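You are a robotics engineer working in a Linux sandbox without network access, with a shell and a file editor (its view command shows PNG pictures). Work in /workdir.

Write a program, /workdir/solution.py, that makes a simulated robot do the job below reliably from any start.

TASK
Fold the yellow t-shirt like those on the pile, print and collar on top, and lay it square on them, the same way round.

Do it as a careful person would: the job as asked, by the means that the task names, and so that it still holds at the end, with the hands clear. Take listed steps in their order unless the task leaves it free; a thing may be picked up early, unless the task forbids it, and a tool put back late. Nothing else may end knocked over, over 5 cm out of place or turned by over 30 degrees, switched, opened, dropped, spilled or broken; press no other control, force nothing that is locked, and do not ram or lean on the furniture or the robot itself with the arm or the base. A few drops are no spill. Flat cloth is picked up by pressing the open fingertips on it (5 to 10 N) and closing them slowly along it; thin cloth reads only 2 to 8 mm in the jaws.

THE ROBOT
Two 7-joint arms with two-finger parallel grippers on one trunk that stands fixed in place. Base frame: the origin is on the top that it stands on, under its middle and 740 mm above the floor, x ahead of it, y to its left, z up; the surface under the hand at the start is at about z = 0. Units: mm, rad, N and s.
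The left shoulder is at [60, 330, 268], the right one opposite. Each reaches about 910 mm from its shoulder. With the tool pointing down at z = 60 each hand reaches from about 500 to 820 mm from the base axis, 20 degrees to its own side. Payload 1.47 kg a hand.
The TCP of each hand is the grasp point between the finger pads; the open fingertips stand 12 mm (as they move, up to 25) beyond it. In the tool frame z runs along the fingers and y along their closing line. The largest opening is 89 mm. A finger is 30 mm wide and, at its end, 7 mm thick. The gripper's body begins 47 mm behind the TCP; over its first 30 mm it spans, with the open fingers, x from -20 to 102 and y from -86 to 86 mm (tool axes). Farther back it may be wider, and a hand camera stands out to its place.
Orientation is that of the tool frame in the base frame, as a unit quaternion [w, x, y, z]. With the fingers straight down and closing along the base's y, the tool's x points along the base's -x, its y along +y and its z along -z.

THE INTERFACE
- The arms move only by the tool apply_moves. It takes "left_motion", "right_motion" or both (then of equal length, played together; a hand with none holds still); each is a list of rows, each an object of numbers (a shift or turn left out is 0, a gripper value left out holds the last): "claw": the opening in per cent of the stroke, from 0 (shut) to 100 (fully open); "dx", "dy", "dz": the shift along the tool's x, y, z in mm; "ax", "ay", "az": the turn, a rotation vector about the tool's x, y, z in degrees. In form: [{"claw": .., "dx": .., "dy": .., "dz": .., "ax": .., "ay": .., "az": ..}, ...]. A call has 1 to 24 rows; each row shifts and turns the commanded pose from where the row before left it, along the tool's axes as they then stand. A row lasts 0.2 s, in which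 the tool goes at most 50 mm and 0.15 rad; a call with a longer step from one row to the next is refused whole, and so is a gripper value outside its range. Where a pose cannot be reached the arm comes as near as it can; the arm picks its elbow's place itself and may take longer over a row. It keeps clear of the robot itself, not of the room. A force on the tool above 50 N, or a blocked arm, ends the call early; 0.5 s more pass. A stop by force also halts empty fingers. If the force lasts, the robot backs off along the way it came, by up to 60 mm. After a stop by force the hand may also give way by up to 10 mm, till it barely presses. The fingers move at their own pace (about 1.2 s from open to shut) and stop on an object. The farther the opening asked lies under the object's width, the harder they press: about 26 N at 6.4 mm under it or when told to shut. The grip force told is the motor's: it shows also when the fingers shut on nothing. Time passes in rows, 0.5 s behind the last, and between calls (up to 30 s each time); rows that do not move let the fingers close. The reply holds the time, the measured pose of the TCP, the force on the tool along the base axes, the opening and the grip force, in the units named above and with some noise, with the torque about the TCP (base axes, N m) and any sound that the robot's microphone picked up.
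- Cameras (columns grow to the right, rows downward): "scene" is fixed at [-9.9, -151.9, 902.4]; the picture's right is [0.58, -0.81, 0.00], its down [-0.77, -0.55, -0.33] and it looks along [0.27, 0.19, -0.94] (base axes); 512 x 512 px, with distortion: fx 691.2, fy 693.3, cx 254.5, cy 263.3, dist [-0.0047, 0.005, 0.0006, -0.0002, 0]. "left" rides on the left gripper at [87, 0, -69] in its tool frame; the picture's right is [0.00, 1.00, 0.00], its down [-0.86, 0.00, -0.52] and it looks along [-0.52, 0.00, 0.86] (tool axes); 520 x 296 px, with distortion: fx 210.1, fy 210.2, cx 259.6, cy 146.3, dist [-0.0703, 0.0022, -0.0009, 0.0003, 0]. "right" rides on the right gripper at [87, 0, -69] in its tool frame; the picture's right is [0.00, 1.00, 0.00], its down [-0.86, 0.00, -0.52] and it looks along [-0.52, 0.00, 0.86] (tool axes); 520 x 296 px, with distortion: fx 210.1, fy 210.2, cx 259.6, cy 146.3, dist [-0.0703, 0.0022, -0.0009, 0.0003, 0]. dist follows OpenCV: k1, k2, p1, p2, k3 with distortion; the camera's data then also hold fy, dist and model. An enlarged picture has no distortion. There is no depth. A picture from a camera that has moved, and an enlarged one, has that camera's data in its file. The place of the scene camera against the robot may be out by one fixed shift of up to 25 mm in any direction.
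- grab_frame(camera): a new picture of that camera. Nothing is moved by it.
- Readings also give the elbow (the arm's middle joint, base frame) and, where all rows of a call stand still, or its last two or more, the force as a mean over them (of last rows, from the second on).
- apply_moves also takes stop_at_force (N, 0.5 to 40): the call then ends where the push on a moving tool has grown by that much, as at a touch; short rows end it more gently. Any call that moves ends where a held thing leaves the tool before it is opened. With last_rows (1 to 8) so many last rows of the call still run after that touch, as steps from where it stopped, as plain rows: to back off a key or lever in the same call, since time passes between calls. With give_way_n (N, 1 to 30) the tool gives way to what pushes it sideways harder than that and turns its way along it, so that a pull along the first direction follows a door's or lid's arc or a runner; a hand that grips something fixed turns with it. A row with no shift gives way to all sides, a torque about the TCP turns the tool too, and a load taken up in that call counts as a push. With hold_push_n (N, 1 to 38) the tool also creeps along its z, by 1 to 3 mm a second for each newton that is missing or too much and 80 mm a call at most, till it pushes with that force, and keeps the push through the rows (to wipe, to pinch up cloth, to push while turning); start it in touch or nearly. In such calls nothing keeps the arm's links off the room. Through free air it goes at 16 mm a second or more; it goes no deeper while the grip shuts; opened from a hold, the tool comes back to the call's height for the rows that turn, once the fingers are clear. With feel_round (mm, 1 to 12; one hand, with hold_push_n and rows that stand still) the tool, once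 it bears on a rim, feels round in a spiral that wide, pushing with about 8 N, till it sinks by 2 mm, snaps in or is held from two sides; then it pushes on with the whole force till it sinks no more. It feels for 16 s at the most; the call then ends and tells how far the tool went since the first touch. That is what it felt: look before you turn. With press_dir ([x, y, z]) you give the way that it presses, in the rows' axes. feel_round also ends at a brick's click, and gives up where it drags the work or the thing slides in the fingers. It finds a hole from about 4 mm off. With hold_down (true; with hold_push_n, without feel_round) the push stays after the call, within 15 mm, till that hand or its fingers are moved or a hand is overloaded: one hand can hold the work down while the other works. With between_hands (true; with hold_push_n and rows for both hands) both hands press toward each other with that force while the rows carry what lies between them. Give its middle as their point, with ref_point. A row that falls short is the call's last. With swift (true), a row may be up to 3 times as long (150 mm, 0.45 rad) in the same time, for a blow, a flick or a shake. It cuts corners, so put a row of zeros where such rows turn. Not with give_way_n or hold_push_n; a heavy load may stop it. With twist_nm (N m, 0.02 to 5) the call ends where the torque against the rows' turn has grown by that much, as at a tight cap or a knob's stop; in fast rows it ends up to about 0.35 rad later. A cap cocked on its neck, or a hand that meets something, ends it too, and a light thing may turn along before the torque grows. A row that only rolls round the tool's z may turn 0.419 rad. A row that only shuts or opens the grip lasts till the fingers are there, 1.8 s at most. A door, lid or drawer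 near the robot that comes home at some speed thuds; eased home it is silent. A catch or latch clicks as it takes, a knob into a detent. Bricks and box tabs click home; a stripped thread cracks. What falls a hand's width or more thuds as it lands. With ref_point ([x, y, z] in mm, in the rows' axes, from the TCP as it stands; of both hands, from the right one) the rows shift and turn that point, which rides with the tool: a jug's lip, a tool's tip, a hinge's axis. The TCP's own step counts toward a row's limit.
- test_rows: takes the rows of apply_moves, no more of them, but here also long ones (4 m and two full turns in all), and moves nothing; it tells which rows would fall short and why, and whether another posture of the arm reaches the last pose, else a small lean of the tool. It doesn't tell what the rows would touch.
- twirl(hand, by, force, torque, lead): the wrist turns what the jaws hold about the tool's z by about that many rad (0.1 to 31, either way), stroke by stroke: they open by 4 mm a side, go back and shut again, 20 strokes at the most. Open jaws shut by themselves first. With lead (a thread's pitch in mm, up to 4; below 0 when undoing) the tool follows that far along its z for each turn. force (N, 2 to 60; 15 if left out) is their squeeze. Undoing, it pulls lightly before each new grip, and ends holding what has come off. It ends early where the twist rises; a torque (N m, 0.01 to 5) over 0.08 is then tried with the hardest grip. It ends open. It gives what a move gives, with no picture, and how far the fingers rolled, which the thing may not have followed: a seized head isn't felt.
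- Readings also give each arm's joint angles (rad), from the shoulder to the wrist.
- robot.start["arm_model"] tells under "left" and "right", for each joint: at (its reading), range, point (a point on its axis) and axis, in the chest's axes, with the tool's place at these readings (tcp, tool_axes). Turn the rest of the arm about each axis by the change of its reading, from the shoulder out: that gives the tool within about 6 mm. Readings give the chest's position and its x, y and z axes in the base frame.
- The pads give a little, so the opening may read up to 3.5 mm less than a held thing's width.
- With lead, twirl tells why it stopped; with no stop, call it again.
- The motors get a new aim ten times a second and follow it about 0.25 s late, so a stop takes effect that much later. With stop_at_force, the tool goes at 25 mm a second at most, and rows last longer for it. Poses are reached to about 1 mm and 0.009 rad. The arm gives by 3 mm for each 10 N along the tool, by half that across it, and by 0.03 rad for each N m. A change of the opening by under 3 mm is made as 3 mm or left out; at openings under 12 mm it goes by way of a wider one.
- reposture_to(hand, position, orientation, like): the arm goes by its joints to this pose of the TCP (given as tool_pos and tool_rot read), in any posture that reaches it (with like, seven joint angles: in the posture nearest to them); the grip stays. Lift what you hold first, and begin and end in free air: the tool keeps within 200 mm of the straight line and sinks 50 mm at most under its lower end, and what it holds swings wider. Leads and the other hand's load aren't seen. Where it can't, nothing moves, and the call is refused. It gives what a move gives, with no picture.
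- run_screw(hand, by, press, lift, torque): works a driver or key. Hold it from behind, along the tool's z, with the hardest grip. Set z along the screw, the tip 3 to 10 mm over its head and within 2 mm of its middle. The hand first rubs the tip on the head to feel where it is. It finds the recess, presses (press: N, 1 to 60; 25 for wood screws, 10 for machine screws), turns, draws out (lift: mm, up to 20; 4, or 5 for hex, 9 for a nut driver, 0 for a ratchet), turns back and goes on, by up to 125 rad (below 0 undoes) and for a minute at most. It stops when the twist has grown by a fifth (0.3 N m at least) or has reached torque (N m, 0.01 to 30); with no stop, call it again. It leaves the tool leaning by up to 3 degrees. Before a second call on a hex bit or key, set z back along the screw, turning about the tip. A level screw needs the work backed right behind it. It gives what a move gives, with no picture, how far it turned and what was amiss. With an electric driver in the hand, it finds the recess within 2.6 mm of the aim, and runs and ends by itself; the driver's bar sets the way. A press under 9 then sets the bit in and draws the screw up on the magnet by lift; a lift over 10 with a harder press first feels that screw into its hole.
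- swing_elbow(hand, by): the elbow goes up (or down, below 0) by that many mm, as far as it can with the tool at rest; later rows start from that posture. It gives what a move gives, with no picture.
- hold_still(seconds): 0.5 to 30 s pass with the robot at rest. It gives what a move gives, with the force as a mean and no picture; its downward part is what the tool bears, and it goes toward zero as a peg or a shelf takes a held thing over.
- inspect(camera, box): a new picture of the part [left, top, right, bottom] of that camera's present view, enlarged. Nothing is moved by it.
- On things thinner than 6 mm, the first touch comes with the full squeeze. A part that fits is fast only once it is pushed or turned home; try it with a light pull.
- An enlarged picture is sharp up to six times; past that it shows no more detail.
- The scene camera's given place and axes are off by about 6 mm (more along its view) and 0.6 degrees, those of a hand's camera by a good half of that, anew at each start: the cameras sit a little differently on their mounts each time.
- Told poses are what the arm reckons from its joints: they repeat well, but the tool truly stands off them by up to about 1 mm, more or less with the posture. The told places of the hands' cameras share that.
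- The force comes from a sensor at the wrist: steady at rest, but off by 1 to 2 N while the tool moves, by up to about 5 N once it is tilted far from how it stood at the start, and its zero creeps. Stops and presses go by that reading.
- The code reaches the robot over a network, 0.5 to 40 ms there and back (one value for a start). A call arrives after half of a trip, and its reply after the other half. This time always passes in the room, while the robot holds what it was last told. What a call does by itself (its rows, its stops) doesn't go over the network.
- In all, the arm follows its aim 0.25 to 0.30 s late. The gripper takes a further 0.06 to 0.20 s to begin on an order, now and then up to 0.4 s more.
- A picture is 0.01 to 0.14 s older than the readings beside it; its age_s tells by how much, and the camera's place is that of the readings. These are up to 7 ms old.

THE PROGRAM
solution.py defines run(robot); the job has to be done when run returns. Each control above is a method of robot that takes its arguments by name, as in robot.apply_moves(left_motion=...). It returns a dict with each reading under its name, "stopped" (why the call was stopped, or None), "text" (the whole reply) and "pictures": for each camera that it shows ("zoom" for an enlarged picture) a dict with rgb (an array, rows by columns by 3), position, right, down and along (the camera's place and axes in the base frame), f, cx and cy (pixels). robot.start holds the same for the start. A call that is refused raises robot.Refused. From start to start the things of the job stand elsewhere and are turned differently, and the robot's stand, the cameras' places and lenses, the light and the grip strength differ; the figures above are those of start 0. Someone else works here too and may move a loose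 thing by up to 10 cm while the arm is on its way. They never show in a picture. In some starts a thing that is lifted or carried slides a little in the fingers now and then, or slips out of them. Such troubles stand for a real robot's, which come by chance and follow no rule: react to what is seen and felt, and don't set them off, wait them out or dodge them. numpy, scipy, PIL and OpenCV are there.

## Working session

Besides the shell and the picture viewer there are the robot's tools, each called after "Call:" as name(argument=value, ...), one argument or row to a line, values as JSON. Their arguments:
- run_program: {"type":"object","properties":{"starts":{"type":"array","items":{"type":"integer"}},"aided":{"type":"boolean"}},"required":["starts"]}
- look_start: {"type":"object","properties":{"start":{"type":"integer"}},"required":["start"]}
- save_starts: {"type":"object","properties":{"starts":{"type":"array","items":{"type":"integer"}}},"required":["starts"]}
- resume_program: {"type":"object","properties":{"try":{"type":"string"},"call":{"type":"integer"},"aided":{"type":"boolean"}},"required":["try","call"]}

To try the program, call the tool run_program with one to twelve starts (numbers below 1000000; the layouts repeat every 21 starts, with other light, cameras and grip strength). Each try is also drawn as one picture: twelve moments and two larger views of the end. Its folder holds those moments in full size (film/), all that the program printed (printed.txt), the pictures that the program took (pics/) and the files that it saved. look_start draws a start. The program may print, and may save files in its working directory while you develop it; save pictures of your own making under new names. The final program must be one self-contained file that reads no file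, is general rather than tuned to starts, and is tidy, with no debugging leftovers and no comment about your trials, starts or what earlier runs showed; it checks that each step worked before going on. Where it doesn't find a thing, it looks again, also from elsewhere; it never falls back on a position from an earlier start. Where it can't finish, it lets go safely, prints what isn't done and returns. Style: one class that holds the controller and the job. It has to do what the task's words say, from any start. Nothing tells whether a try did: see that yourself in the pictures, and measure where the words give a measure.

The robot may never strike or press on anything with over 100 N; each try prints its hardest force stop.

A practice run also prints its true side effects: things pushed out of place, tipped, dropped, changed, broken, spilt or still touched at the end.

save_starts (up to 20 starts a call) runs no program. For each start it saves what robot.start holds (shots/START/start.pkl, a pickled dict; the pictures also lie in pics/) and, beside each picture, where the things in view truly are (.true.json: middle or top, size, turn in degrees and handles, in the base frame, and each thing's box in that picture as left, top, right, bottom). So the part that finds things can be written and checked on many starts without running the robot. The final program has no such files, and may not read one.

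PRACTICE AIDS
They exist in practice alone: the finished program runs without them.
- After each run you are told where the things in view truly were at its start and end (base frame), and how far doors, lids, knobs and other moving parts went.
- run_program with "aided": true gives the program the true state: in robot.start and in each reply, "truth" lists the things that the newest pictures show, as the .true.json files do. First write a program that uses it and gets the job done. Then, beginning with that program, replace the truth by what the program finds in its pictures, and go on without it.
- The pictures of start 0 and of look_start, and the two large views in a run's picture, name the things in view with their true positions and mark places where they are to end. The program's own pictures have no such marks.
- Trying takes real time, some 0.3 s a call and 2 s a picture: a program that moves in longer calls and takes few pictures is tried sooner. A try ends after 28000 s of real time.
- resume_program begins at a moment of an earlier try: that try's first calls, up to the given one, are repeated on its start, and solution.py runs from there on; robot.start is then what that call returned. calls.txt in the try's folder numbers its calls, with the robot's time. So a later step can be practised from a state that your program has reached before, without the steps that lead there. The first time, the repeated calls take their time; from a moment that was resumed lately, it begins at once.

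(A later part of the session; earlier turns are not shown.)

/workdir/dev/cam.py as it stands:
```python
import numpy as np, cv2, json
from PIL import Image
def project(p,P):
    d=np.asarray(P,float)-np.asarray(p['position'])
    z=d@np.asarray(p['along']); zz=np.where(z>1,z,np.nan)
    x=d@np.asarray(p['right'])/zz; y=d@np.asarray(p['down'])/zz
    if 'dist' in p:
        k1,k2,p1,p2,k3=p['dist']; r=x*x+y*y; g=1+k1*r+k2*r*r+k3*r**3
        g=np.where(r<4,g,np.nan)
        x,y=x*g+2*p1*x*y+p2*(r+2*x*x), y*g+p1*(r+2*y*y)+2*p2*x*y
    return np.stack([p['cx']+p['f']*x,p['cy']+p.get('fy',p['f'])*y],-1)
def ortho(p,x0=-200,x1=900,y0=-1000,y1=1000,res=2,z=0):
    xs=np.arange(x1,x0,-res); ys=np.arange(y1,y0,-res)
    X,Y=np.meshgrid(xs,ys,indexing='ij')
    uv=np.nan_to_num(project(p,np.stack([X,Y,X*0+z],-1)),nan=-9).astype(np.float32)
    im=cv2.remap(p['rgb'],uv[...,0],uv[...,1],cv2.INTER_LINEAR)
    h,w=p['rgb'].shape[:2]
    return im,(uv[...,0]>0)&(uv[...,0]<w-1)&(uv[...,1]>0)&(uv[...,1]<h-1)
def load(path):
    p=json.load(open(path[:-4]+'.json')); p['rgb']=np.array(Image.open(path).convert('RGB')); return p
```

```bash
cd /workdir; sed -n 330,620p src/6_job.py
```

```text
        self.spot = placed(lie, SHIRT_LENGTH / 4, 0)

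    def packet_in(self, cloth, lie):
        """The halved shirt, with its middle line from the fold toward the collar; checks its shape."""
        for _ in range(2):
            start, end = np.percentile(local(lie, cloth.points)[:, 0], [0.5, 99.9])
            if abs(end - start - self.pile.length) > 40:
                raise Mishap("the halved shirt has the wrong length")
            lie = Lie(placed(lie, start, 0), lie.axis)
            rows = np.arange(20, end - start - 40, 10)
            sides = np.array([self.edges(lie, cloth, row - 5, row + 5) for row in rows])
            slope, middle = np.polyfit(rows - rows.mean(), sides.mean(1), 1)
            asides = middle + np.arange(-65, 66, 10)
            tilt, fold = np.polyfit(asides - middle, -self.top_edge(Lie(lie.origin, -lie.axis), cloth, -asides), 1)
            axis = unit(heading(lie.axis) + np.degrees(slope - tilt) / 2)
            lie = Lie(placed(lie, rows.mean(), middle) - (rows.mean() - fold) * axis, axis)
        size = np.array([end - start, np.percentile(np.diff(sides), 80)]) - [self.pile.length, self.pile.width]
        mark = local(lie, cloth.printed).mean(0) if len(cloth.printed) * CELL ** 2 > 3000 else None
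        self.note("packet", size, "crooked", np.degrees(slope + tilt), "print", mark, "neck", self.neck(cloth, lie))
        if mark is None or abs(mark[1]) > 20 or not ((size > [-16, -16]) & (size < [28, 26])).all():
            raise Mishap("the halved shirt is not neat")
        total = local(lie, cloth.points)[:, 0].max()
        asides = self.edges(lie, cloth, total - 65, total - 40) + [15, -15]
        along = self.top_edge(lie, cloth, asides).min() - 12 - self.deeper()
        self.note("picks", along, asides, total)
        return Packet(lie, np.array([[along, aside] for aside in asides]), total)

    def stacking(self, packet, pile):
        """The stages that lift the packet by its open end and lay it on a pile."""
        lie, picks, total = packet
        last = 90 + wrap(pile.collar, 180)
        order = 1 if abs(wrap(last - pile.collar - 90)) < 90 else -1
        line = 90 + wrap(heading(order * across(lie.axis)) - 90)
        line = line if abs(line - last) < 180 else line - 360 * np.sign(line - last)
        spots = {hand: (placed(lie, *pick), line + 90) for hand, pick in zip(HANDS, picks[::-order])}
        along, aside = np.mean(picks, axis=0)
        centre, span = placed(lie, along, aside), np.ptp(picks[:, 1]) + 2
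        target = Lie(placed(pile_lie(pile), 10 - total / 2, aside), unit(pile.collar))
        hang = along - 19
        lift = [self.pair(centre - 40 * lie.axis, 90, line, span, firm=0.2)]
        lift += self.wheel((centre - 90 * lie.axis, placed(target, -15, 0)), pile.top + hang + 60, (line, last), span)
        lay = [self.pair(placed(target, share * hang, 0), pile.top + rise * hang + 26, last, span,
                         firm=max(0.2, share / 2), lean=-lean * target.axis, bias=2)
               for share, rise, lean in ((-0.08, 0.88, 0), (0.3, 0.68, 0.1), (0.7, 0.36, 0.3), (1, 0, 0.5))]
        return [self.approach(spots), lift[:1], lift[1:], lay, self.leaving(lay[-1], 48 * target.axis, 0)]

    def stack(self, packet):
        """Takes the packet through all its layers beside the collar, and lays it on the pile."""
        grasp, peel, lift, lay, retreat = self.best_plan([self.stacking(packet, self.pile)], self.pile)
        self.pinch(grasp, 46, -packet.lie.axis, 2.6)
        self.glide(peel, 25)
        self.stacked = True
        self.glide(lift, 30)
        self.settle(1.0)
        self.glide(lay, 20)
        self.release(retreat, 35)

    def lies_square(self):
        """Whether the shirt lies on the pile with its print in place and nothing sticking out."""
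        pile, lie = self.pile, pile_lie(self.pile)
        view = self.look(above(pile.centre, pile.top), 0, 470.0)[1]
        mark = self.print_centre(view, pile.top + 28, pile.centre)
        if mark is None:
            return False
        mask = self.blobs(self.solid(*self.colours(view, pile.top + 20)[:2]), 0)[0]
        points = local(lie, self.cells[mask])
        beyond = np.array([-points.min(0), points.max(0)]) - [pile.length / 2, pile.width / 2]
        off = local(lie, mark) - pile.mark
        self.note("square", beyond.ravel(), "print off", off)
        return (beyond < [22, 18]).all() and (abs(off) < [28, 16]).all()

    def take_away(self, places, z, courses):
        """Pinches the shirt at the first of some places that gives a hold, and sets it down elsewhere."""
        for place in places:
            hands = sorted(HANDS, key=lambda hand: length(SHOULDER[hand][:2] - (place + courses[0][0][0]) / 2))
            choices = [[self.approach({hand: (place, jaws)}, z)] for hand in hands for jaws in (90, 0)]
            with suppress(Mishap):
                self.pinch(self.best_plan(choices, None)[0], 50)
                self.set_down(courses)
                break
        self.recover()
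        self.stacked = False

    # ------------------------------------------------------------ sliding the pile

    @staticmethod
    def slid(pile, cells):
        """The pile when it is moved by whole steps along its length and its width."""
        steps = PUSH_STEP * np.asarray(cells)
        return pile._replace(centre=pile.centre + steps @ [unit(pile.collar), unit(pile.collar + 90)])

    def pushes(self, pile, cloth=None):
        """The ways to push squarely on a side of the pile, each with the steps from here at which it works."""
        cells = np.array(list(product(range(-26, 27), repeat=2)))
        x, y = self.slid(pile, cells).centre.T
        moved = self.slid(pile, cells[:, None])
        gaps = (pile_distance(moved, COLUMNS[:, :2]) - COLUMNS[:, 2]).min(-1)
        free = (gaps >= min(gaps[len(cells) // 2] - 1, 10)) & (x > 170) & (x <= max(self.far - 115, pile.centre[0]))
        free &= (y > self.ends[0] + 150) & (y < self.ends[1] - 150)
        if cloth:
            gaps = pile_distance(moved, cloth.outline[::4]).min(-1)
            free &= gaps >= min(gaps[len(cells) // 2] - 1, 25)
        cells, ways = cells[free], []
        for hand, face, (back, lean, cost) in product(HANDS, range(4), LEANS):
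            step, yaw = unit(90 * face).round().astype(int), pile.collar + 90 * face
            touch = pile.centre - ((pile.length, pile.width)[face % 2] / 2 + 9) * unit(yaw)
            pose = np.array([*touch, 15 * np.sin(np.radians(lean)) - 7, yaw + 180 * back, lean * (2 * back - 1), 0])
            strain = 0.0
            for start in (cells - step, cells):
                poses = self.outward(hand, pose + np.pad(self.slid(pile, start).centre - pile.centre, ((0, 0), (0, 4))))
                strain = np.maximum(strain, self.lone_strain(hand, poses, self.slid(pile, cells[:, None])))
            ways.append(Push(hand, pose, step, cost, set(map(tuple, cells[strain < EASY].tolist()))))
        return ways

    @staticmethod
    def outward(hand, poses):
        """The same poses, with their yaws counted from the way in which the arm reaches out."""
        reach = heading(poses[..., :2] - SHOULDER[hand][:2])
        return poses + np.multiply.outer(reach + wrap(poses[..., 3] - reach) - poses[..., 3], np.eye(6)[3])

    @staticmethod
    def routes(pushes, starts, sense):
        """The places that pushes lead to (sense 1) or come from (-1), each with its cost and the first push."""
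        found, queue = {}, sorted((cost, cell, ()) for cell, cost in starts.items())
        while queue:
            cost, cell, first = heappop(queue)
            if cell in found:
                continue
            found[cell] = cost, first
            for index, push in enumerate(pushes):
                (along, aside), count, there = (sense * push.step).tolist(), 0, cell
                while there in push.works:
                    if there not in found:
                        heappush(queue, (cost + 1 + push.cost + count / 25, there, first or (index, count)))
                    there, count = (there[0] + along, there[1] + aside), count + 1
        return found

    def shove(self, push, count):
        """Pushes the pile by its lowest shirt with both open fingers, and sees where it went."""
        forward = np.r_[(self.slid(self.pile, push.step).centre - self.pile.centre) / PUSH_STEP, 0, 0, 0, 0]
        hand, touch = push.hand, self.outward(push.hand, push.pose)
        self.home = self.pile.centre if self.home is None else self.home
        self.hover({hand: [touch - 25 * forward + 120 * UP]}, 100)
        self.glide({hand: [touch - 22 * forward]}, 30)
        with suppress(Mishap):
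            self.glide({hand: [touch + count * PUSH_STEP * forward]}, 18, stop_at_force=25)
        end = self.aim[hand]
        for _ in range(2):
            with suppress(Mishap):
                self.glide({hand: [end - 18 * forward, end - 25 * forward + 130 * UP]}, 30)
                break
        self.pile = self.pile._replace(centre=self.pile.centre + (end - touch)[:2])
        self.check_pile()

    def homing(self, cell):
        """The cost of leaving the pile at a place."""
        home = self.pile.centre if self.home is None else self.home
        return (length(self.slid(self.pile, cell).centre - home) / 20) ** 2

    def can_stack(self, pile, limit=EASY):
        """Whether both hands reach over a pile with ease."""
        picks = np.array([[pile.length - 15, aside] for aside in (-76, 76)])
        _, _, lift, lay, retreat = self.stacking(Packet(pile_lie(pile), picks, pile.length + 10), pile)
        plan = self.plan([lift[-1:], lay, retreat], pile)
        return plan.strain < limit and plan.cost < 65 * limit

    def slide_pile(self, cloth):
        """Makes one push toward a place for the pile that is beside the work and within reach of both hands.

        Returns False if there is no such place from which it can also be pushed back.
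        """
        pushes = self.pushes(self.pile, cloth)
        there = self.routes(pushes, {(0, 0): 0.0}, 1)
        homes = {cell: self.homing(cell) for cell in product(range(-26, 27), repeat=2) if self.homing(cell) < 3}
        back = self.routes(self.pushes(laden(self.pile)), homes, -1)
        options, tried = [], []
        for cell in there.keys() & back.keys() - {(0, 0)}:
            moved = self.slid(self.pile, cell)
            off = length(moved.centre - [min(360.0, self.far - 135), 350 * self.pile_side(moved)])
            if self.room(moved) >= self.room_needed() + 10 and off < 200:
                options.append((there[cell][0] + back[cell][0] + off / 100, cell))
        for _, cell in sorted(options):
            if all(length(np.subtract(cell, other)) > 1.5 for other in tried):
                tried.append(cell)
                if self.can_stack(self.slid(self.pile, cell)):
                    index, count = there[cell][1]
                    self.shove(pushes[index], count)
                    return True
        return False

    def make_room(self):
        """Slides the pile off the work place if it stands there. Returns the cloth as it then lies."""
        for _ in range(7):
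            cloth = self.see_shirt()
            if self.room(self.pile) >= self.room_needed() - 10:
                return cloth
            if not self.slide_pile(cloth):
                aside = np.sign(self.pile.centre[1] - self.spot[1])
                goal = np.array([self.middle_line(), self.pile.centre[1] + 330 * aside])
                self.take_away([self.spot], 0.0, [[(goal, 520), (goal, 70)]])
        raise Mishap("there is no room to fold")

    def bring_pile(self, cloth):
        """Sees where the pile is, and slides it nearer if both hands cannot reach it."""
        self.check_pile()
        for _ in range(5):
            if self.can_stack(self.pile, 0.6) or not self.slide_pile(cloth):
                return

    def return_pile(self):
        """Slides the pile back to where it stood."""
        for _ in range(6):
            if self.home is None or self.homing((0, 0)) < 1:
                return
            pushes = self.pushes(self.pile)
            there = self.routes(pushes, {(0, 0): 0.0}, 1)
            first = there[min(there, key=lambda cell: there[cell][0] + self.homing(cell))][1]
            if not first:
                break
            self.shove(pushes[first[0]], first[1])
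        if length(self.home - self.pile.centre) > 42:
            raise Mishap("the pile is not back in its place")

    # --------------------------------------------------------------------- the job

    def fold(self):
        """Folds the shirt from however it lies. Returns the cloth and the packet."""
        _, lie = self.fold_sides(*self.flatten())
        for _ in range(4):
            with suppress(Miss):
                self.halve(self.see_closely(placed(lie, SHIRT_LENGTH - 40, 0)), lie)
                break
        cloth = self.see_closely(placed(lie, SHIRT_LENGTH / 5, 0))
        return cloth, self.packet_in(cloth, Lie(lie.origin, -lie.axis))

    def fold_and_stack(self):
        """One go at the whole job. Raises Mishap unless the shirt ends square on the pile."""
        if self.stacked:
            places = [placed(pile_lie(self.pile), along, 0) for along in (40, -50, 0)]
            self.take_away(places, self.pile.top + 12, self.trails())
        cloth, packet = self.fold()
        self.bring_pile(cloth)
        for _ in range(3):
            with suppress(Miss):
                self.stack(packet)
                break
            packet = self.packet_in(self.see_closely(placed(packet.lie, 0.6 * packet.length, 0)), packet.lie)
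        if not (self.stacked and self.lies_square()):
            raise Mishap("the shirt does not lie square on the pile")
        self.pile = laden(self.pile)

    def run(self):
        undone = []
        for _ in range(ROUNDS):
            try:
                if self.pile is None:
                    self.find_pile()
                self.fold_and_stack()
                undone = []
                break
            except Mishap as mishap:
                undone = [mishap]
                self.note("MISHAP", mishap)
                with suppress(Mishap):
                    self.recover()
        for step in (self.return_pile, self.rest):
            try:
                step()
            except Mishap as mishap:
                undone.append(mishap)
        print("Not done: " + "; ".join(map(str, undone)) if undone else "The shirt lies folded on the pile.")


def run(robot):
    ShirtFolder(robot).run()
```

```bash
cd /workdir; cat dev/devjob.py; cat dev/ed.py; cat dev/build.sh; cat tmp/batch_solution.py; ls dev; ls
```

```text
import sys,time,pickle,glob,os,traceback
sys.path.insert(0,'/workdir/dev')
from job import *
np.set_printoptions(precision=1,suppress=True,linewidth=200)
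class Proxy:
    def __init__(s,robot,n=0): s._r=robot; s.n=n; s.Refused=robot.Refused; s.start=robot.start; s.truth=robot.start.get('truth'); s.t=0
    def __getattr__(s,name):
        f=getattr(s._r,name)
        def g(**k):
            s.n+=1; r=f(**k)
            if r.get('truth') and r.get('pictures'): s.truth=r['truth']
            s.t=r.get('t',s.t)
            return r
        return g
STATE=('far','ends','pile','home','spot','aim','holding','extra','stacked','mounts','misses')
class Dev(ShirtFolder):
    def __init__(s,robot,resume=None):
        s.t0=time.time(); s.extra={}
        super().__init__(Proxy(robot,resume[1] if resume else 0))
        if resume:
            f=glob.glob('/workdir/runs/%s*/state_%03d.pkl'%resume)[0]
            for k,v in pickle.load(open(f,'rb')).items(): setattr(s,k,v)
    def save(s):
        pickle.dump({k:getattr(s,k) for k in STATE if hasattr(s,k)},open('state_%03d.pkl'%s.robot.n,'wb'))
    def note(s,*w):
        if getattr(s,'plans',0): w=w+('plans',*s.plans[-4:]); s.plans=[]
        with open('log.txt','a') as f: print(f'[{time.time()-s.t0:.0f}s t={s.robot.t:.0f} c{s.robot.n}]',*w,file=f)
    def command(s,name,**k):
        super().command(name,**k)
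        q=s.now
        extra=[l for l in q['text'].split('\n') if not l.startswith(('left_','right_','chest','t:')) and 'joints allow' not in l and 'as much as was asked' not in l]
        with open('moves.txt','a') as f:
            print(f'[{time.time()-s.t0:.0f}s t={s.robot.t:.0f} c{s.robot.n}]',name,{a:(len(b) if 'motion' in a else b) for a,b in k.items() if a not in('position','orientation','like')},*[f"{h[0]}:{np.round(s.measured(h)).astype(int).tolist()} F{q[h+'_wrist_force']} T{q[h+'_wrist_torque']} o{q[h+'_opening']} q3={q[h+'_joint angles'][2]:.1f} e{np.round(q[h+'_elbow']).astype(int).tolist()}" for h in HANDS],q['stopped'] or '',extra or '',file=f)
    def shirt_truth(s):
        return next((t for t in s.robot.truth or [] if t['name']=='yellow t-shirt'),None)
    def snap(s,hand,*a):
        p=super().snap(hand,*a); t=s.shirt_truth()
        n=len(glob.glob('pics/*.png'))
        pickle.dump(dict(picture=p[-1],view=p,truth=s.robot.truth,far=s.far,ends=s.ends,pile=s.pile),open('snap_%03d.pkl'%s.robot.n,'wb'))
        if t: s.note('  true',np.round(t['own_corners'])[:,:3].astype(int).tolist(),'neck',t['neck'],t['lies_open'])
        return p
    def plan(s,*a):
        p=super().plan(*a); s.plans=getattr(s,'plans',[])+[f'{p.cost:.0f}/{p.strain:.2f}']; return p
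def traced(name,save=False):
    def f(s,*a,**k):
        if save: s.save()
        s.note('>',name,*[np.round(x) if isinstance(x,np.ndarray) else x for x in a if not isinstance(x,(Cloth,dict,Push,Packet))],*[x[:3] for x in a if isinstance(x,Push)])
        r=getattr(ShirtFolder,name)(s,*a,**k)
        if name in('find_pile','check_pile'): s.note('  pile',s.pile,round(s.far),np.round(s.ends))
        if name=='see_shirt': s.note('  area',len(r.points)*4,'print',len(r.printed)*4)
        if name=='stretch': s.note('  span',length((s.aim['left']-s.aim['right'])[:2]).round(),s.now['stopped'])
        if name=='pinch': s.note('  grip',[s.now[h+'_opening'] for h in a[0]])
        return r
    setattr(Dev,name,f)
for n in 'find_pile check_pile see_shirt return_pile'.split(): traced(n,True)
for n in 'halve tuck trail spread stretch lay_out fold_side stack shove bring_pile pinch take_away set_down'.split(): traced(n)
def sub(f,a,b):
    f='/workdir/src/'+f if '/' not in f else f
    s=open(f).read(); assert s.count(a)==1,(f,a,s.count(a)); open(f,'w').write(s.replace(a,b))
def between(f,a,b,new):
    f='/workdir/src/'+f if '/' not in f else f
    s=open(f).read(); i=s.index(a); k=s.index(b,i); open(f,'w').write(s[:i]+new+s[k:])
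cd /workdir; cat src/1_head.py src/2_init.py src/3_plan.py src/4_move.py src/5_see.py src/6_job.py > dev/job.py
import sys; sys.path.insert(0,'/workdir/dev')
from devjob import *
class Late(Exception): pass
class Timed(Dev):
    def see_shirt(s):
        if time.time()-s.t0>2700: raise Late()
        return super().see_shirt()
def run(robot):
    import job; job.ROUNDS=1; job.SPREAD_MOVES=10
    j=Timed(robot)
    try: j.run()
    except Exception: j.note(traceback.format_exc())
    j.note('END'); j.save()
    if j.pile:
        try: j.look(above(j.pile.centre,60),0,470.); j.rest()
        except Exception: j.note(traceback.format_exc())
__pycache__
base.py
brief.sh
build.sh
cam.py
devjob.py
ed.py
ends.py
exp.py
grid.py
job.py
join.py
kin.py
last.sh
lib.py
masks.py
multi.py
mv.py
offline.py
pinches.py
replay.py
result.py
shapes.py
shear.py
sheet.py
slides.py
snaps.py
steps.py
why.py
dev
pics
runs
shots
solution.py
src
start0
tmp
```

```bash
cd /workdir; ls runs | tail -20; grep -il refus runs/04*/calls.txt runs/03*/calls.txt | head -20; grep -ih refus runs/04*/calls.txt runs/03*/calls.txt | cut -c1-330 | head -30; cat dev/slides.py; cat dev/offline.py
```

```text
039_start5
039_start6
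039_start8
039_start9
040_start4
041_start4
042_start0
042_start1
042_start10
042_start13
042_start15
042_start19
042_start2
042_start3
042_start5
042_start6
042_start8
042_start9
043_start4
044_start4
import sys; sys.path.insert(0,'/workdir/dev')
from offline import *
for k in map(int,sys.argv[1:]):
    t=time.time(); j=Off(k); s=j.pile_side(); print('==',k,j.pile.centre,j.pile.collar)
    hy={1:200,8:180}.get(k,j.pile.centre[1]-s*330); j.heap=j.shape([A(280,hy)+110*unit(a) for a in range(0,360,30)]); j.spot=A(280,hy); j.see_shirt=lambda:j.heap
    def ta(pl,z,g): g=g[0][0][0]; j.heap=j.shape([g+110*unit(a) for a in range(0,360,30)]); j.spot=g; print('   aside',g)
    j.take_away=ta; attempt(j.make_room); s=j.pile_side(); w=j.work_centre(); lie=Lie(w-A(0,s*212),A(0,s)); j.note=lambda *a:0
    l3=Lie(placed(lie,400,0),-lie.axis); c=j.tee(l3,PACKET); pk=j.packet_in(c._replace(printed=np.tile(placed(l3,270,0),(1000,1))),l3); j.bring_pile(c); j.log=[]; attempt(j.stack,pk); print('  ',j.report('stack',9))
    j.pile=laden(j.pile); attempt(j.return_pile); print('   %.0fs'%(time.time()-t),flush=True)
import sys,time; sys.path.insert(0,'/workdir/dev')
import job
from job import *
from cam import load
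np.set_printoptions(precision=2,suppress=True,linewidth=170)
A=lambda *a:np.array(a,float)
LAY={0:(680,-900,600,265,-425,-96),1:(675,-620,880,204,-80,-104),2:(565,-510,990,221,534,91),3:(565,-715,780,318,348,111),4:(565,-790,685,351,310,89),5:(560,-800,700,326,253,120),6:(565,-480,1010,218,549,61),7:(565,-700,800,326,321,91),8:(665,-585,890,259,-148,-62),9:(565,-405,1100,290,692,75),10:(580,-900,590,277,111,79),11:(560,-700,800,364,349,76),12:(670,-790,700,287,-416,-79),13:(515,-450,1050,213,640,83),14:(530,-650,850,296,491,98),15:(462,-595,895,290,512,81),16:(565,-600,900,268,455,80),17:(565,-600,900,277,402,97),18:(565,-650,850,328,388,73),19:(462,-795,700,274,281,82),20:(562,-900,600,263,88,105)}
class Off(ShirtFolder):
    def __init__(s,k=4):
        s.cells = ORIGIN + CELL * np.moveaxis(np.indices(GRID), 0, -1)
        f,a,b,x,y,t=LAY[k]; s.far=f; s.ends=(a,b); s.pile=Pile(A(x,y),wrap(t+90),213,180,53); s.home=None; s.stacked=False; s.misses=0; s.mounts={}; s.holding=set(); s.aim={h:s.rest_pose(h) for h in HANDS}; s.log=[]
    def plan(s,st,pile):
        p=super().plan(st,pile); s.log.append((p,pile)); return p
    def pinch(s,*a): pass
    def peek(s): pass
    def settle(s,t): pass
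    def hover(s,*a): pass
    def glide(s,p,*a,**k):
        for h in p: s.aim[h]=np.array(p[h][-1])
    def release(s,*a): pass
    def command(s,*a,**k): pass
    def stretch(s,m): pass
    def check_pile(s): pass
    def shove(s,p,n):
        a=s.pile.centre; super().shove(p,n); print('   shove',a.round(),s.pile.centre.round(),p.hand,p.pose[3:5].round())
    def crease_seen(s,*a): pass
    def report(s,tag,verbose=.45):
        from why import why
        out=f"{tag}:"+','.join(f"{p.cost:.0f}/{p.strain:.2f}" for p,_ in s.log[-4:])
        if s.log and min(p.strain for p,_ in s.log)>verbose:
            p,pile=min(s.log,key=lambda a:a[0].strain); p=p._replace(paths={h:np.vstack([q[h] for q in p.paths]) for h in p.paths[0]})
            out+='\n   '+why(s,p,pile,vars(job))+'\n  '
        s.log=[]; return out
    def shape(s,poly):
        m=np.zeros(GRID,np.uint8); cv2.fillPoly(m,[((np.array(poly)-ORIGIN)/CELL)[:,::-1].astype(np.int32)],1)
        c=cv2.findContours(m,cv2.RETR_EXTERNAL,cv2.CHAIN_APPROX_NONE)[0][0]
        return Cloth(s.cells[m>0],ORIGIN+CELL*c[:,0,::-1],[])
    def tee(s,lie,half):
        return s.shape([placed(lie,t,a) for t,a in half]+[placed(lie,t,-a) for t,a in half[::-1]])
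FLAT=[(0,159),(240,159),(250,190),(350,190),(385,135),(425,58),(418,10)]
STRIP=[(0,90),(405,90),(425,58),(418,10)]
PACKET=[(203,90),(405,90),(425,58),(418,10)]
SLEEVED=[(0,159),(240,159),(300,240),(320,230)]
def attempt(f,*a):
    try: return f(*a)
    except Mishap as m: print('MISHAP',m)
if __name__=='__main__':
  for k in map(int,sys.argv[1:]):
    t=time.time(); j=Off(k); o=[f'== {k}']; s=j.pile_side()
    hy={1:200,8:180}.get(k,j.pile.centre[1]-s*330); heap=j.shape([A(300,hy)+110*unit(a) for a in range(0,360,30)])
    j.heap=heap; j.spot=A(300,hy); j.see_shirt=lambda:j.heap
    def ta(pl,z,g): g=g[0][0][0]; j.heap=j.shape([g+110*unit(a) for a in range(0,360,30)]); j.spot=g; o.append(f'aside {g}')
    j.take_away=ta
    if j.room(j.pile)<j.room_needed(): attempt(j.make_room); o.append(j.report(f'bring {j.pile.centre.round()}'))
    s=j.pile_side(); w=j.work_centre(); o.append(f'work {w}')
    attempt(j.trail,heap,A(200,hy+40)); o.append(j.report('trail'))
    y=j.wide_centre(285); x=min(390,j.far-130); long=j.shape([(x,y-260),(x+60,y),(x,y+250),(x-60,y)])
    for e in j.far_ends(long): attempt(j.trail,long,e); o.append(j.report('trail'))
    attempt(j.spread,long,j.far_ends(long),1,False); o.append(j.report('spread'))
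    end=min(j.far-35,515); y=j.wide_centre(245); c=j.tee(Lie(A(min(j.far-70,515),y),A(-1,0)),SLEEVED)
    for q in (1,-1): attempt(j.spread,c,[A(max(end-290,200),y+q*120),A(end,y-q*240)],-1,False); o.append(j.report('spread2'))
    for up in (True,False): attempt(j.lay_out,c,j.find_hem(c),up); o.append(j.report('lay'))
    for d in (s,):
        lie=Lie(w-A(0,d*212),A(0,d)); c=j.tee(lie,FLAT); hem=j.find_hem(c); l2=j.spread_lie(c,hem)
        attempt(j.lay_out,c,hem,False); o.append(j.report('\n relay'));attempt(j.spread,c,j.sleeve_tips(c,hem),-1,True); o.append(j.report('respread'))
        for q in (1,-1): attempt(j.fold_side,j.flap(c,l2,q),l2,q); o.append(j.report('fold'))
        j.see_shirt=lambda:j.tee(lie,PACKET); attempt(j.halve,j.tee(lie,STRIP),lie); o.append(j.report('halve'))
        l3=Lie(placed(lie,400,0),-lie.axis); pk=j.packet_in(j.tee(l3,PACKET)._replace(printed=np.tile(placed(l3,270,0),(1000,1))),l3); j.bring_pile(j.tee(l3,PACKET)); attempt(j.stack,pk); o.append(j.report(f'stack {j.pile.centre.round()}'))
        j.pile=laden(j.pile)
        if j.home is not None: attempt(j.return_pile); j.log=[]
    print(' '.join(o),f'{time.time()-t:.0f}s',flush=True)
```

```bash
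cd /workdir; head -c 1500 runs/042_start15/calls.txt; echo; tail -5 runs/042_start15/calls.txt | cut -c1-400; tail -8 runs/042_start15/log.txt | cut -c1-500; grep -h -i "refus" runs/0[34]*/log.txt | cut -c1-400 | head -20
```

```text
1 1.1 s hold_still
2 4.2 s reposture_to
3 7.9 s reposture_to
4 9.9 s apply_moves
5 9.9 s grab_frame
6 9.9 s grab_frame
7 12.9 s reposture_to
8 15.1 s reposture_to
9 17.1 s apply_moves
10 17.1 s grab_frame
11 17.1 s inspect
12 19.4 s reposture_to
13 19.4 s grab_frame
14 19.5 s inspect
15 24.4 s reposture_to
16 24.4 s grab_frame
17 24.4 s inspect
18 28.9 s reposture_to
19 28.9 s grab_frame
20 29.0 s inspect
21 31.2 s reposture_to
22 31.2 s grab_frame
23 31.2 s inspect
24 34.0 s reposture_to
25 34.0 s grab_frame
26 34.1 s inspect
27 36.3 s reposture_to
28 36.3 s grab_frame
29 36.4 s inspect
30 40.3 s reposture_to
31 40.3 s grab_frame
32 40.3 s inspect
33 43.3 s reposture_to
34 44.9 s apply_moves
35 46.1 s apply_moves
36 48.5 s apply_moves
37 53.9 s apply_moves
38 59.1 s apply_moves
39 61.7 s apply_moves
40 63.0 s apply_moves
41 64.7 s reposture_to
42 66.3 s apply_moves
43 66.3 s grab_frame
44 66.4 s inspect
45 70.4 s reposture_to
46 73.4 s reposture_to
47 75.0 s apply_moves
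48 76.2 s apply_moves
49 78.2 s apply_moves
50 81.1 s apply_moves
51 83.3 s apply_moves
52 87.1 s apply_moves
53 88.9 s apply_moves
54 90.1 s apply_moves
55 92.8 s reposture_to
56 95.8 s reposture_to
57 97.4 s apply_moves
58 97.4 s grab_frame
59 97.5 s inspect
60 100.8 s reposture_to
61 103.1 s reposture_to
62 104.9 s apply_moves
63 106.1 s apply_moves
64 112.1 s apply_moves
65 115.2 s apply_moves
66 117.8 s apply_moves
67 121.6 s apply_moves
68 123.3 s apply_moves
69 124.5 s apply_moves
70 127.6 s reposture_
169 353.6 s apply_moves
170 356.2 s apply_moves
171 357.7 s apply_moves
172 358.8 s apply_moves
173 359.6 s apply_moves
                 ^^^^^^^^^^^^^^^^^^^^^^^^^^^^^^^^^^^^^^^^^^^^^^^^^^^^^^^^^^^^^^^^^^
  File "/workdir/dev/devjob.py", line 29, in command
    super().command(name,**k)
    ~~~~~~~~~~~~~~~^^^^^^^^^^
  File "/workdir/dev/job.py", line 451, in command
    raise Mishap(f"{name} was refused: {refusal}") from refusal
job.Mishap: reposture_to was refused: it found no way there; nothing moved

[1296s t=208 c104] reposture_to was refused: it found no way there; nothing moved
[2004s t=350 c176] MISHAP reposture_to was refused: it found no way there; nothing moved
Refused: it found no way there; nothing moved
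    raise Mishap(f"{name} was refused: {refusal}") from refusal
job.Mishap: reposture_to was refused: it found no way there; nothing moved
```

```bash
cd /workdir; grep -l refus runs/0[34]*/log.txt; sed -n '/ c9[89]\]\| c10[0-9]\]/p' runs/042_start15/moves.txt | sed -E 's/ T\[[^]]*\]//g; s/ F\[[^]]*\]//g' | cut -c1-260; tail -4 runs/042_start15/moves.txt| sed -E 's/ T\[[^]]*\]//g; s/ F\[[^]]*\]//g' | cut -c1-260; grep -n "c10[0-9]\]" runs/042_start15/log.txt | cut -c1-200
```

```text
runs/039_start15/log.txt
runs/042_start15/log.txt
[1467s t=188 c98] apply_moves {'left_motion': 3, 'right_motion': 3} l:[200, 214, 22, -47, 24, 0] o35.2 q3=-0.2 e[61, 343, 565] r:[198, -214, 22, 106, 0, 24] o35.2 q3=0.2 e[41, -325, 565]  
[1479s t=189 c99] apply_moves {'left_motion': 3, 'right_motion': 3} l:[191, 214, 122, -47, 24, 0] o35.2 q3=-0.2 e[2, 420, 546] r:[189, -213, 122, 106, 0, 24] o35.2 q3=0.2 e[-51, -364, 542]  
[1483s t=191 c100] reposture_to {'hand': 'right'} l:[191, 214, 122, -47, 24, 0] o35.2 q3=-0.2 e[3, 418, 546] r:[400, -441, 260, 0, 0, 0] o35.2 q3=-0.0 e[-6, -311, 558]  
[1486s t=193 c101] reposture_to {'hand': 'left'} l:[314, 0, 480, 0, -12, 0] o35.2 q3=0.1 e[59, 326, 566] r:[400, -440, 260, 0, 0, 0] o35.2 q3=-0.0 e[-6, -311, 558]  
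[1487s t=195 c102] apply_moves {'left_motion': 1} l:[313, 0, 480, 0, -12, 0] o88.8 q3=0.1 e[59, 326, 566] r:[400, -440, 260, 0, 0, 0] o35.2 q3=-0.0 e[-6, -311, 558]  
[1494s t=198 c105] reposture_to {'hand': 'left'} l:[399, 440, 260, 0, 0, 0] o88.8 q3=-0.0 e[-7, 310, 557] r:[400, -440, 260, 0, 0, 0] o35.2 q3=-0.0 e[-6, -311, 558]  
[1496s t=200 c106] reposture_to {'hand': 'right'} l:[400, 440, 260, 0, 0, 0] o88.8 q3=-0.0 e[-6, 311, 558] r:[232, -178, 110, 68, 12, 0] o35.2 q3=0.0 e[-17, -406, 545]  
[1497s t=201 c107] apply_moves {'right_motion': 1} l:[400, 440, 260, 0, 0, 0] o88.8 q3=-0.0 e[-6, 311, 558] r:[232, -178, 110, 68, 12, 0] o44.0 q3=0.0 e[-17, -406, 545]  
[1504s t=203 c108] apply_moves {'right_motion': 3} l:[400, 440, 260, 0, 0, 0] o88.8 q3=-0.0 e[-6, 311, 558] r:[195, -211, 15, 68, 24, 0] o44.0 q3=0.1 e[51, -332, 566]  
[1548s t=205 c109] apply_moves {'right_motion': 3, 'hold_push_n': 7.0} l:[400, 440, 260, 0, 0, 0] o88.8 q3=-0.0 e[-6, 311, 558] r:[194, -212, 9, 68, 23, 0] o6.5 q3=0.1 e[53, -330, 566]  
[2728s t=356 c170] apply_moves {'left_motion': 3, 'right_motion': 3} l:[174, -195, 21, 0, 0, 0] o31.2 q3=0.5 e[166, 168, 495] r:[403, -197, 20, 0, 0, 12] o31.2 q3=-0.3 e[115, -310, 560]  
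[2734s t=358 c171] apply_moves {'left_motion': 4, 'right_motion': 4} l:[173, -234, 120, 0, 0, -12] o31.2 q3=0.6 e[142, 209, 527] r:[403, -237, 121, 0, 0, 0] o31.2 q3=-0.3 e[42, -358, 564]  
[2736s t=359 c174] apply_moves {'right_motion': 2} l:[173, -235, 120, 0, 0, -12] o31.2 q3=0.6 e[142, 209, 527] r:[404, -236, 201, 0, 0, 0] o31.2 q3=-0.2 e[12, -374, 558]  
[2738s t=360 c178] apply_moves {'right_motion': 1} l:[173, -235, 120, 0, 0, -12] o31.2 q3=0.6 e[142, 209, 527] r:[404, -236, 201, 0, 0, 0] o31.2 q3=-0.2 e[12, -374, 559]  
50:[1489s t=195 c104]   true [[374, 118, 7], [180, 206, 4], [236, -94, 1], [342, -195, 6]] neck [212.0, -218.0, 8.0] 0.58
51:[1489s t=195 c104]   area 86752 print 3748
52:[1489s t=195 c104] > trail [ 192. -230.]
53:[1490s t=195 c104] > pinch 50 plans 3/0.00
54:[1548s t=205 c109]   grip [6.5]
```

```bash
cd /workdir; cat dev/ends.py; python dev/ends.py '042_start*'; grep -h -B3 -A3 "packet \[" runs/042_start*/log.txt | cut -c1-260 | head -70
```

```text
"ends.py RUN... : packet before stacking and the top view after it"
import sys,glob,pickle,re; sys.path.insert(0,'/workdir/dev')
from cam import *
ims=[]
for r in sys.argv[1:]:
  for d in sorted(glob.glob('/workdir/runs/%s'%r)):
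    log=open(d+'/log.txt').read()
    for pat in (r'c(\d+)\] packet',r'c(\d+)\] square'):
      m=re.findall(pat,log)
      if not m: ims.append(np.zeros((400,400,3),np.uint8)); continue
      fs=[f for f in sorted(glob.glob(d+'/snap_*.pkl')) if int(f[-7:-4])<=int(m[-1])]
      top=pickle.load(open(fs[-1],'rb')); p=top['pile']; sh=[t for t in top['truth'] or [] if 'own_corners' in t]
      if 'square' in pat: x,y=p.centre; z=p.top+22
      else: x,y=(top['view'][0]['position'][:2]); z=10
      res=.8; box=[int(x)-160,int(x)+160,int(y)-160,int(y)+160]
      im=ortho(top['picture'],*box,res,z)[0].copy()[:400,:400]
      px=lambda q:(int((box[3]-q[1])/res),int((box[1]-q[0])/res))
      a=np.radians(p.collar); u=np.array([np.cos(a),np.sin(a)]); v=np.array([-u[1],u[0]])
      cv2.polylines(im,[np.array([px(p.centre+i*u*p.length/2+k*v*p.width/2) for i,k in((1,1),(1,-1),(-1,-1),(-1,1))])],True,(255,255,255),1)
      for t in sh:
            for n,q in zip('HHSSN',t['own_corners']+[t['neck']]): cv2.putText(im,n,(px(q)[0]-4,px(q)[1]+4),0,.4,(255,0,0),1)
      cv2.putText(im,d.split('/')[-1],(4,14),0,.45,(255,255,255),1); ims.append(im)
while len(ims)%4: ims.append(ims[0]*0)
Image.fromarray(np.vstack([np.hstack(ims[i:i+4]) for i in range(0,len(ims),4)])).save('/workdir/tmp/a.png')
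[1675s t=268 c140] > pinch 36 plans 15/0.05 10/0.14
[1805s t=287 c146]   grip [2.7, 4.3]
[2016s t=304 c154]   true [[292, 203, 3], [414, 201, 4], [444, 102, 17], [296, 67, 15]] neck [353.0, 242.0, 10.0] 0.28
[2016s t=304 c154] packet [ 8.2 14.1] crooked 0.5755967603973089 print [65.2 -7.2] neck -10.164926701584156
[2016s t=304 c154] picks 186.67188350974124 [-80.8  79.6] 227.38500743210972
[2016s t=304 c154] > bring_pile
[2016s t=304 c154] > check_pile
--
[1585s t=278 c152] > pinch 36 plans 25/0.20 9/0.05
[1634s t=292 c158]   grip [3.7, 2.2]
[1792s t=308 c166]   true [[371, -231, 12], [299, -235, 8], [335, -176, 5], [434, -108, 15]] neck [340.0, -246.0, 5.0] 0.28
[1792s t=308 c166] packet [-7.  18.3] crooked -3.755884005015924 print [69.1 11.8] neck -25.924812579157578
[1792s t=308 c166] picks 189.60345550466252 [-90.1  86.3] 216.84770775203512
[1792s t=308 c166] > bring_pile
[1792s t=308 c166] > check_pile
--
[1391s t=207 c113] > pinch 36 plans 21/0.05 12/0.07
[1460s t=223 c119]   grip [2.4, 2.0]
[1597s t=239 c127]   true [[347, -201, 6], [283, -219, 4], [243, -116, 14], [388, -47, 13]] neck [332.0, -224.0, 8.0] 0.26
[1597s t=239 c127] packet [-4.5  5.1] crooked -0.7141031652721651 print [49.4 12.1] neck 7.907779467670835
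[1597s t=239 c127] picks 189.90720308584312 [-76.3  76.3] 210.96304844405623
[1597s t=239 c127] > bring_pile
[1597s t=239 c127] > check_pile
--
[1721s t=246 c138] > pinch 36 plans 18/0.13 12/0.03
[1776s t=262 c144]   grip [2.0, 1.7]
[1913s t=280 c152]   true [[390, -202, 10], [324, -205, 12], [290, -30, 22], [456, -48, 10]] neck [363.0, -180.0, 35.0] 0.27
[1913s t=280 c152] packet [-5.7 16.6] crooked -1.1615196640428094 print [59.3  8. ] neck -6.610558294901914
[1913s t=280 c152] picks 187.70704796108777 [-82.4  85.3] 211.14609446992117
[1913s t=280 c152] > bring_pile
[1913s t=280 c152] > check_pile
--
[2523s t=348 c177] > pinch 36 plans 24/0.16 9/0.02
[2591s t=363 c183]   grip [2.5, 2.5]
[2669s t=379 c191]   true [[397, -237, 9], [304, -249, 10], [286, -84, 18], [458, -137, 6]] neck [340.0, -239.0, 10.0] 0.29
[2669s t=379 c191] packet [-4.3 30.5] crooked -1.4965564488776861 print [ 51. -17.] neck 0.3366096424348939
[2669s t=379 c191] MISHAP the halved shirt is not neat
[2669s t=379 c191] > return_pile
[2672s t=382 c192] END
--
[1930s t=286 c151] > pinch 36 plans 21/0.19 10/0.02
[2057s t=307 c157]   grip [3.9, 2.1]
[2169s t=322 c165]   true [[377, -210, 10], [305, -219, 24], [301, -120, 11], [427, -64, 11]] neck [345.0, -220.0, 14.0] 0.26
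[2169s t=322 c165] packet [-3.9 10.4] crooked -1.0118342107356912 print [58.4 12.6] neck -1.0593900577076418
[2169s t=322 c165] picks 188.26408326888657 [-80.9  79.9] 216.2107190764973
[2169s t=322 c165] > bring_pile
[2169s t=322 c165] > check_pile
--
[2071s t=339 c180] > pinch 36 plans 19/0.06 18/0.27
[2137s t=355 c186]   grip [4.8, 3.3]
[2332s t=370 c194]   true [[329, 258, 11], [410, 249, 9], [377, 185, 5], [296, 111, 10]] neck [354.0, 267.0, 6.0] 0.27
[2332s t=370 c194] packet [-3.2  2.7] crooked -0.8054991222666588 print [71.9 11.2] neck 7.8793944805087754
[2332s t=370 c194] picks 187.94295556764183 [-77.4  77. ] 218.09705014908695
[2332s t=370 c194] > bring_pile
[2332s t=370 c194] > check_pile
--
[1850s t=255 c143] > pinch 36 plans 13/0.09 14/0.03
[1946s t=271 c148]   grip [2.4, 2.0]
[2095s t=287 c156]   true [[397, -232, 11], [354, -222, 13], [307, -103, 9], [448, -64, 9]] neck [386.0, -221.0, 17.0] 0.25
[2096s t=287 c156] packet [-6.7  4.5] crooked 1.1907731137106479 print [52.7  9.5] neck -2.2315736378370197
[2096s t=287 c156] picks 188.52747203222853 [-71.4  74.8] 212.1009473456632
[2096s t=287 c156] > bring_pile
[2096s t=287 c156] > check_pile
```

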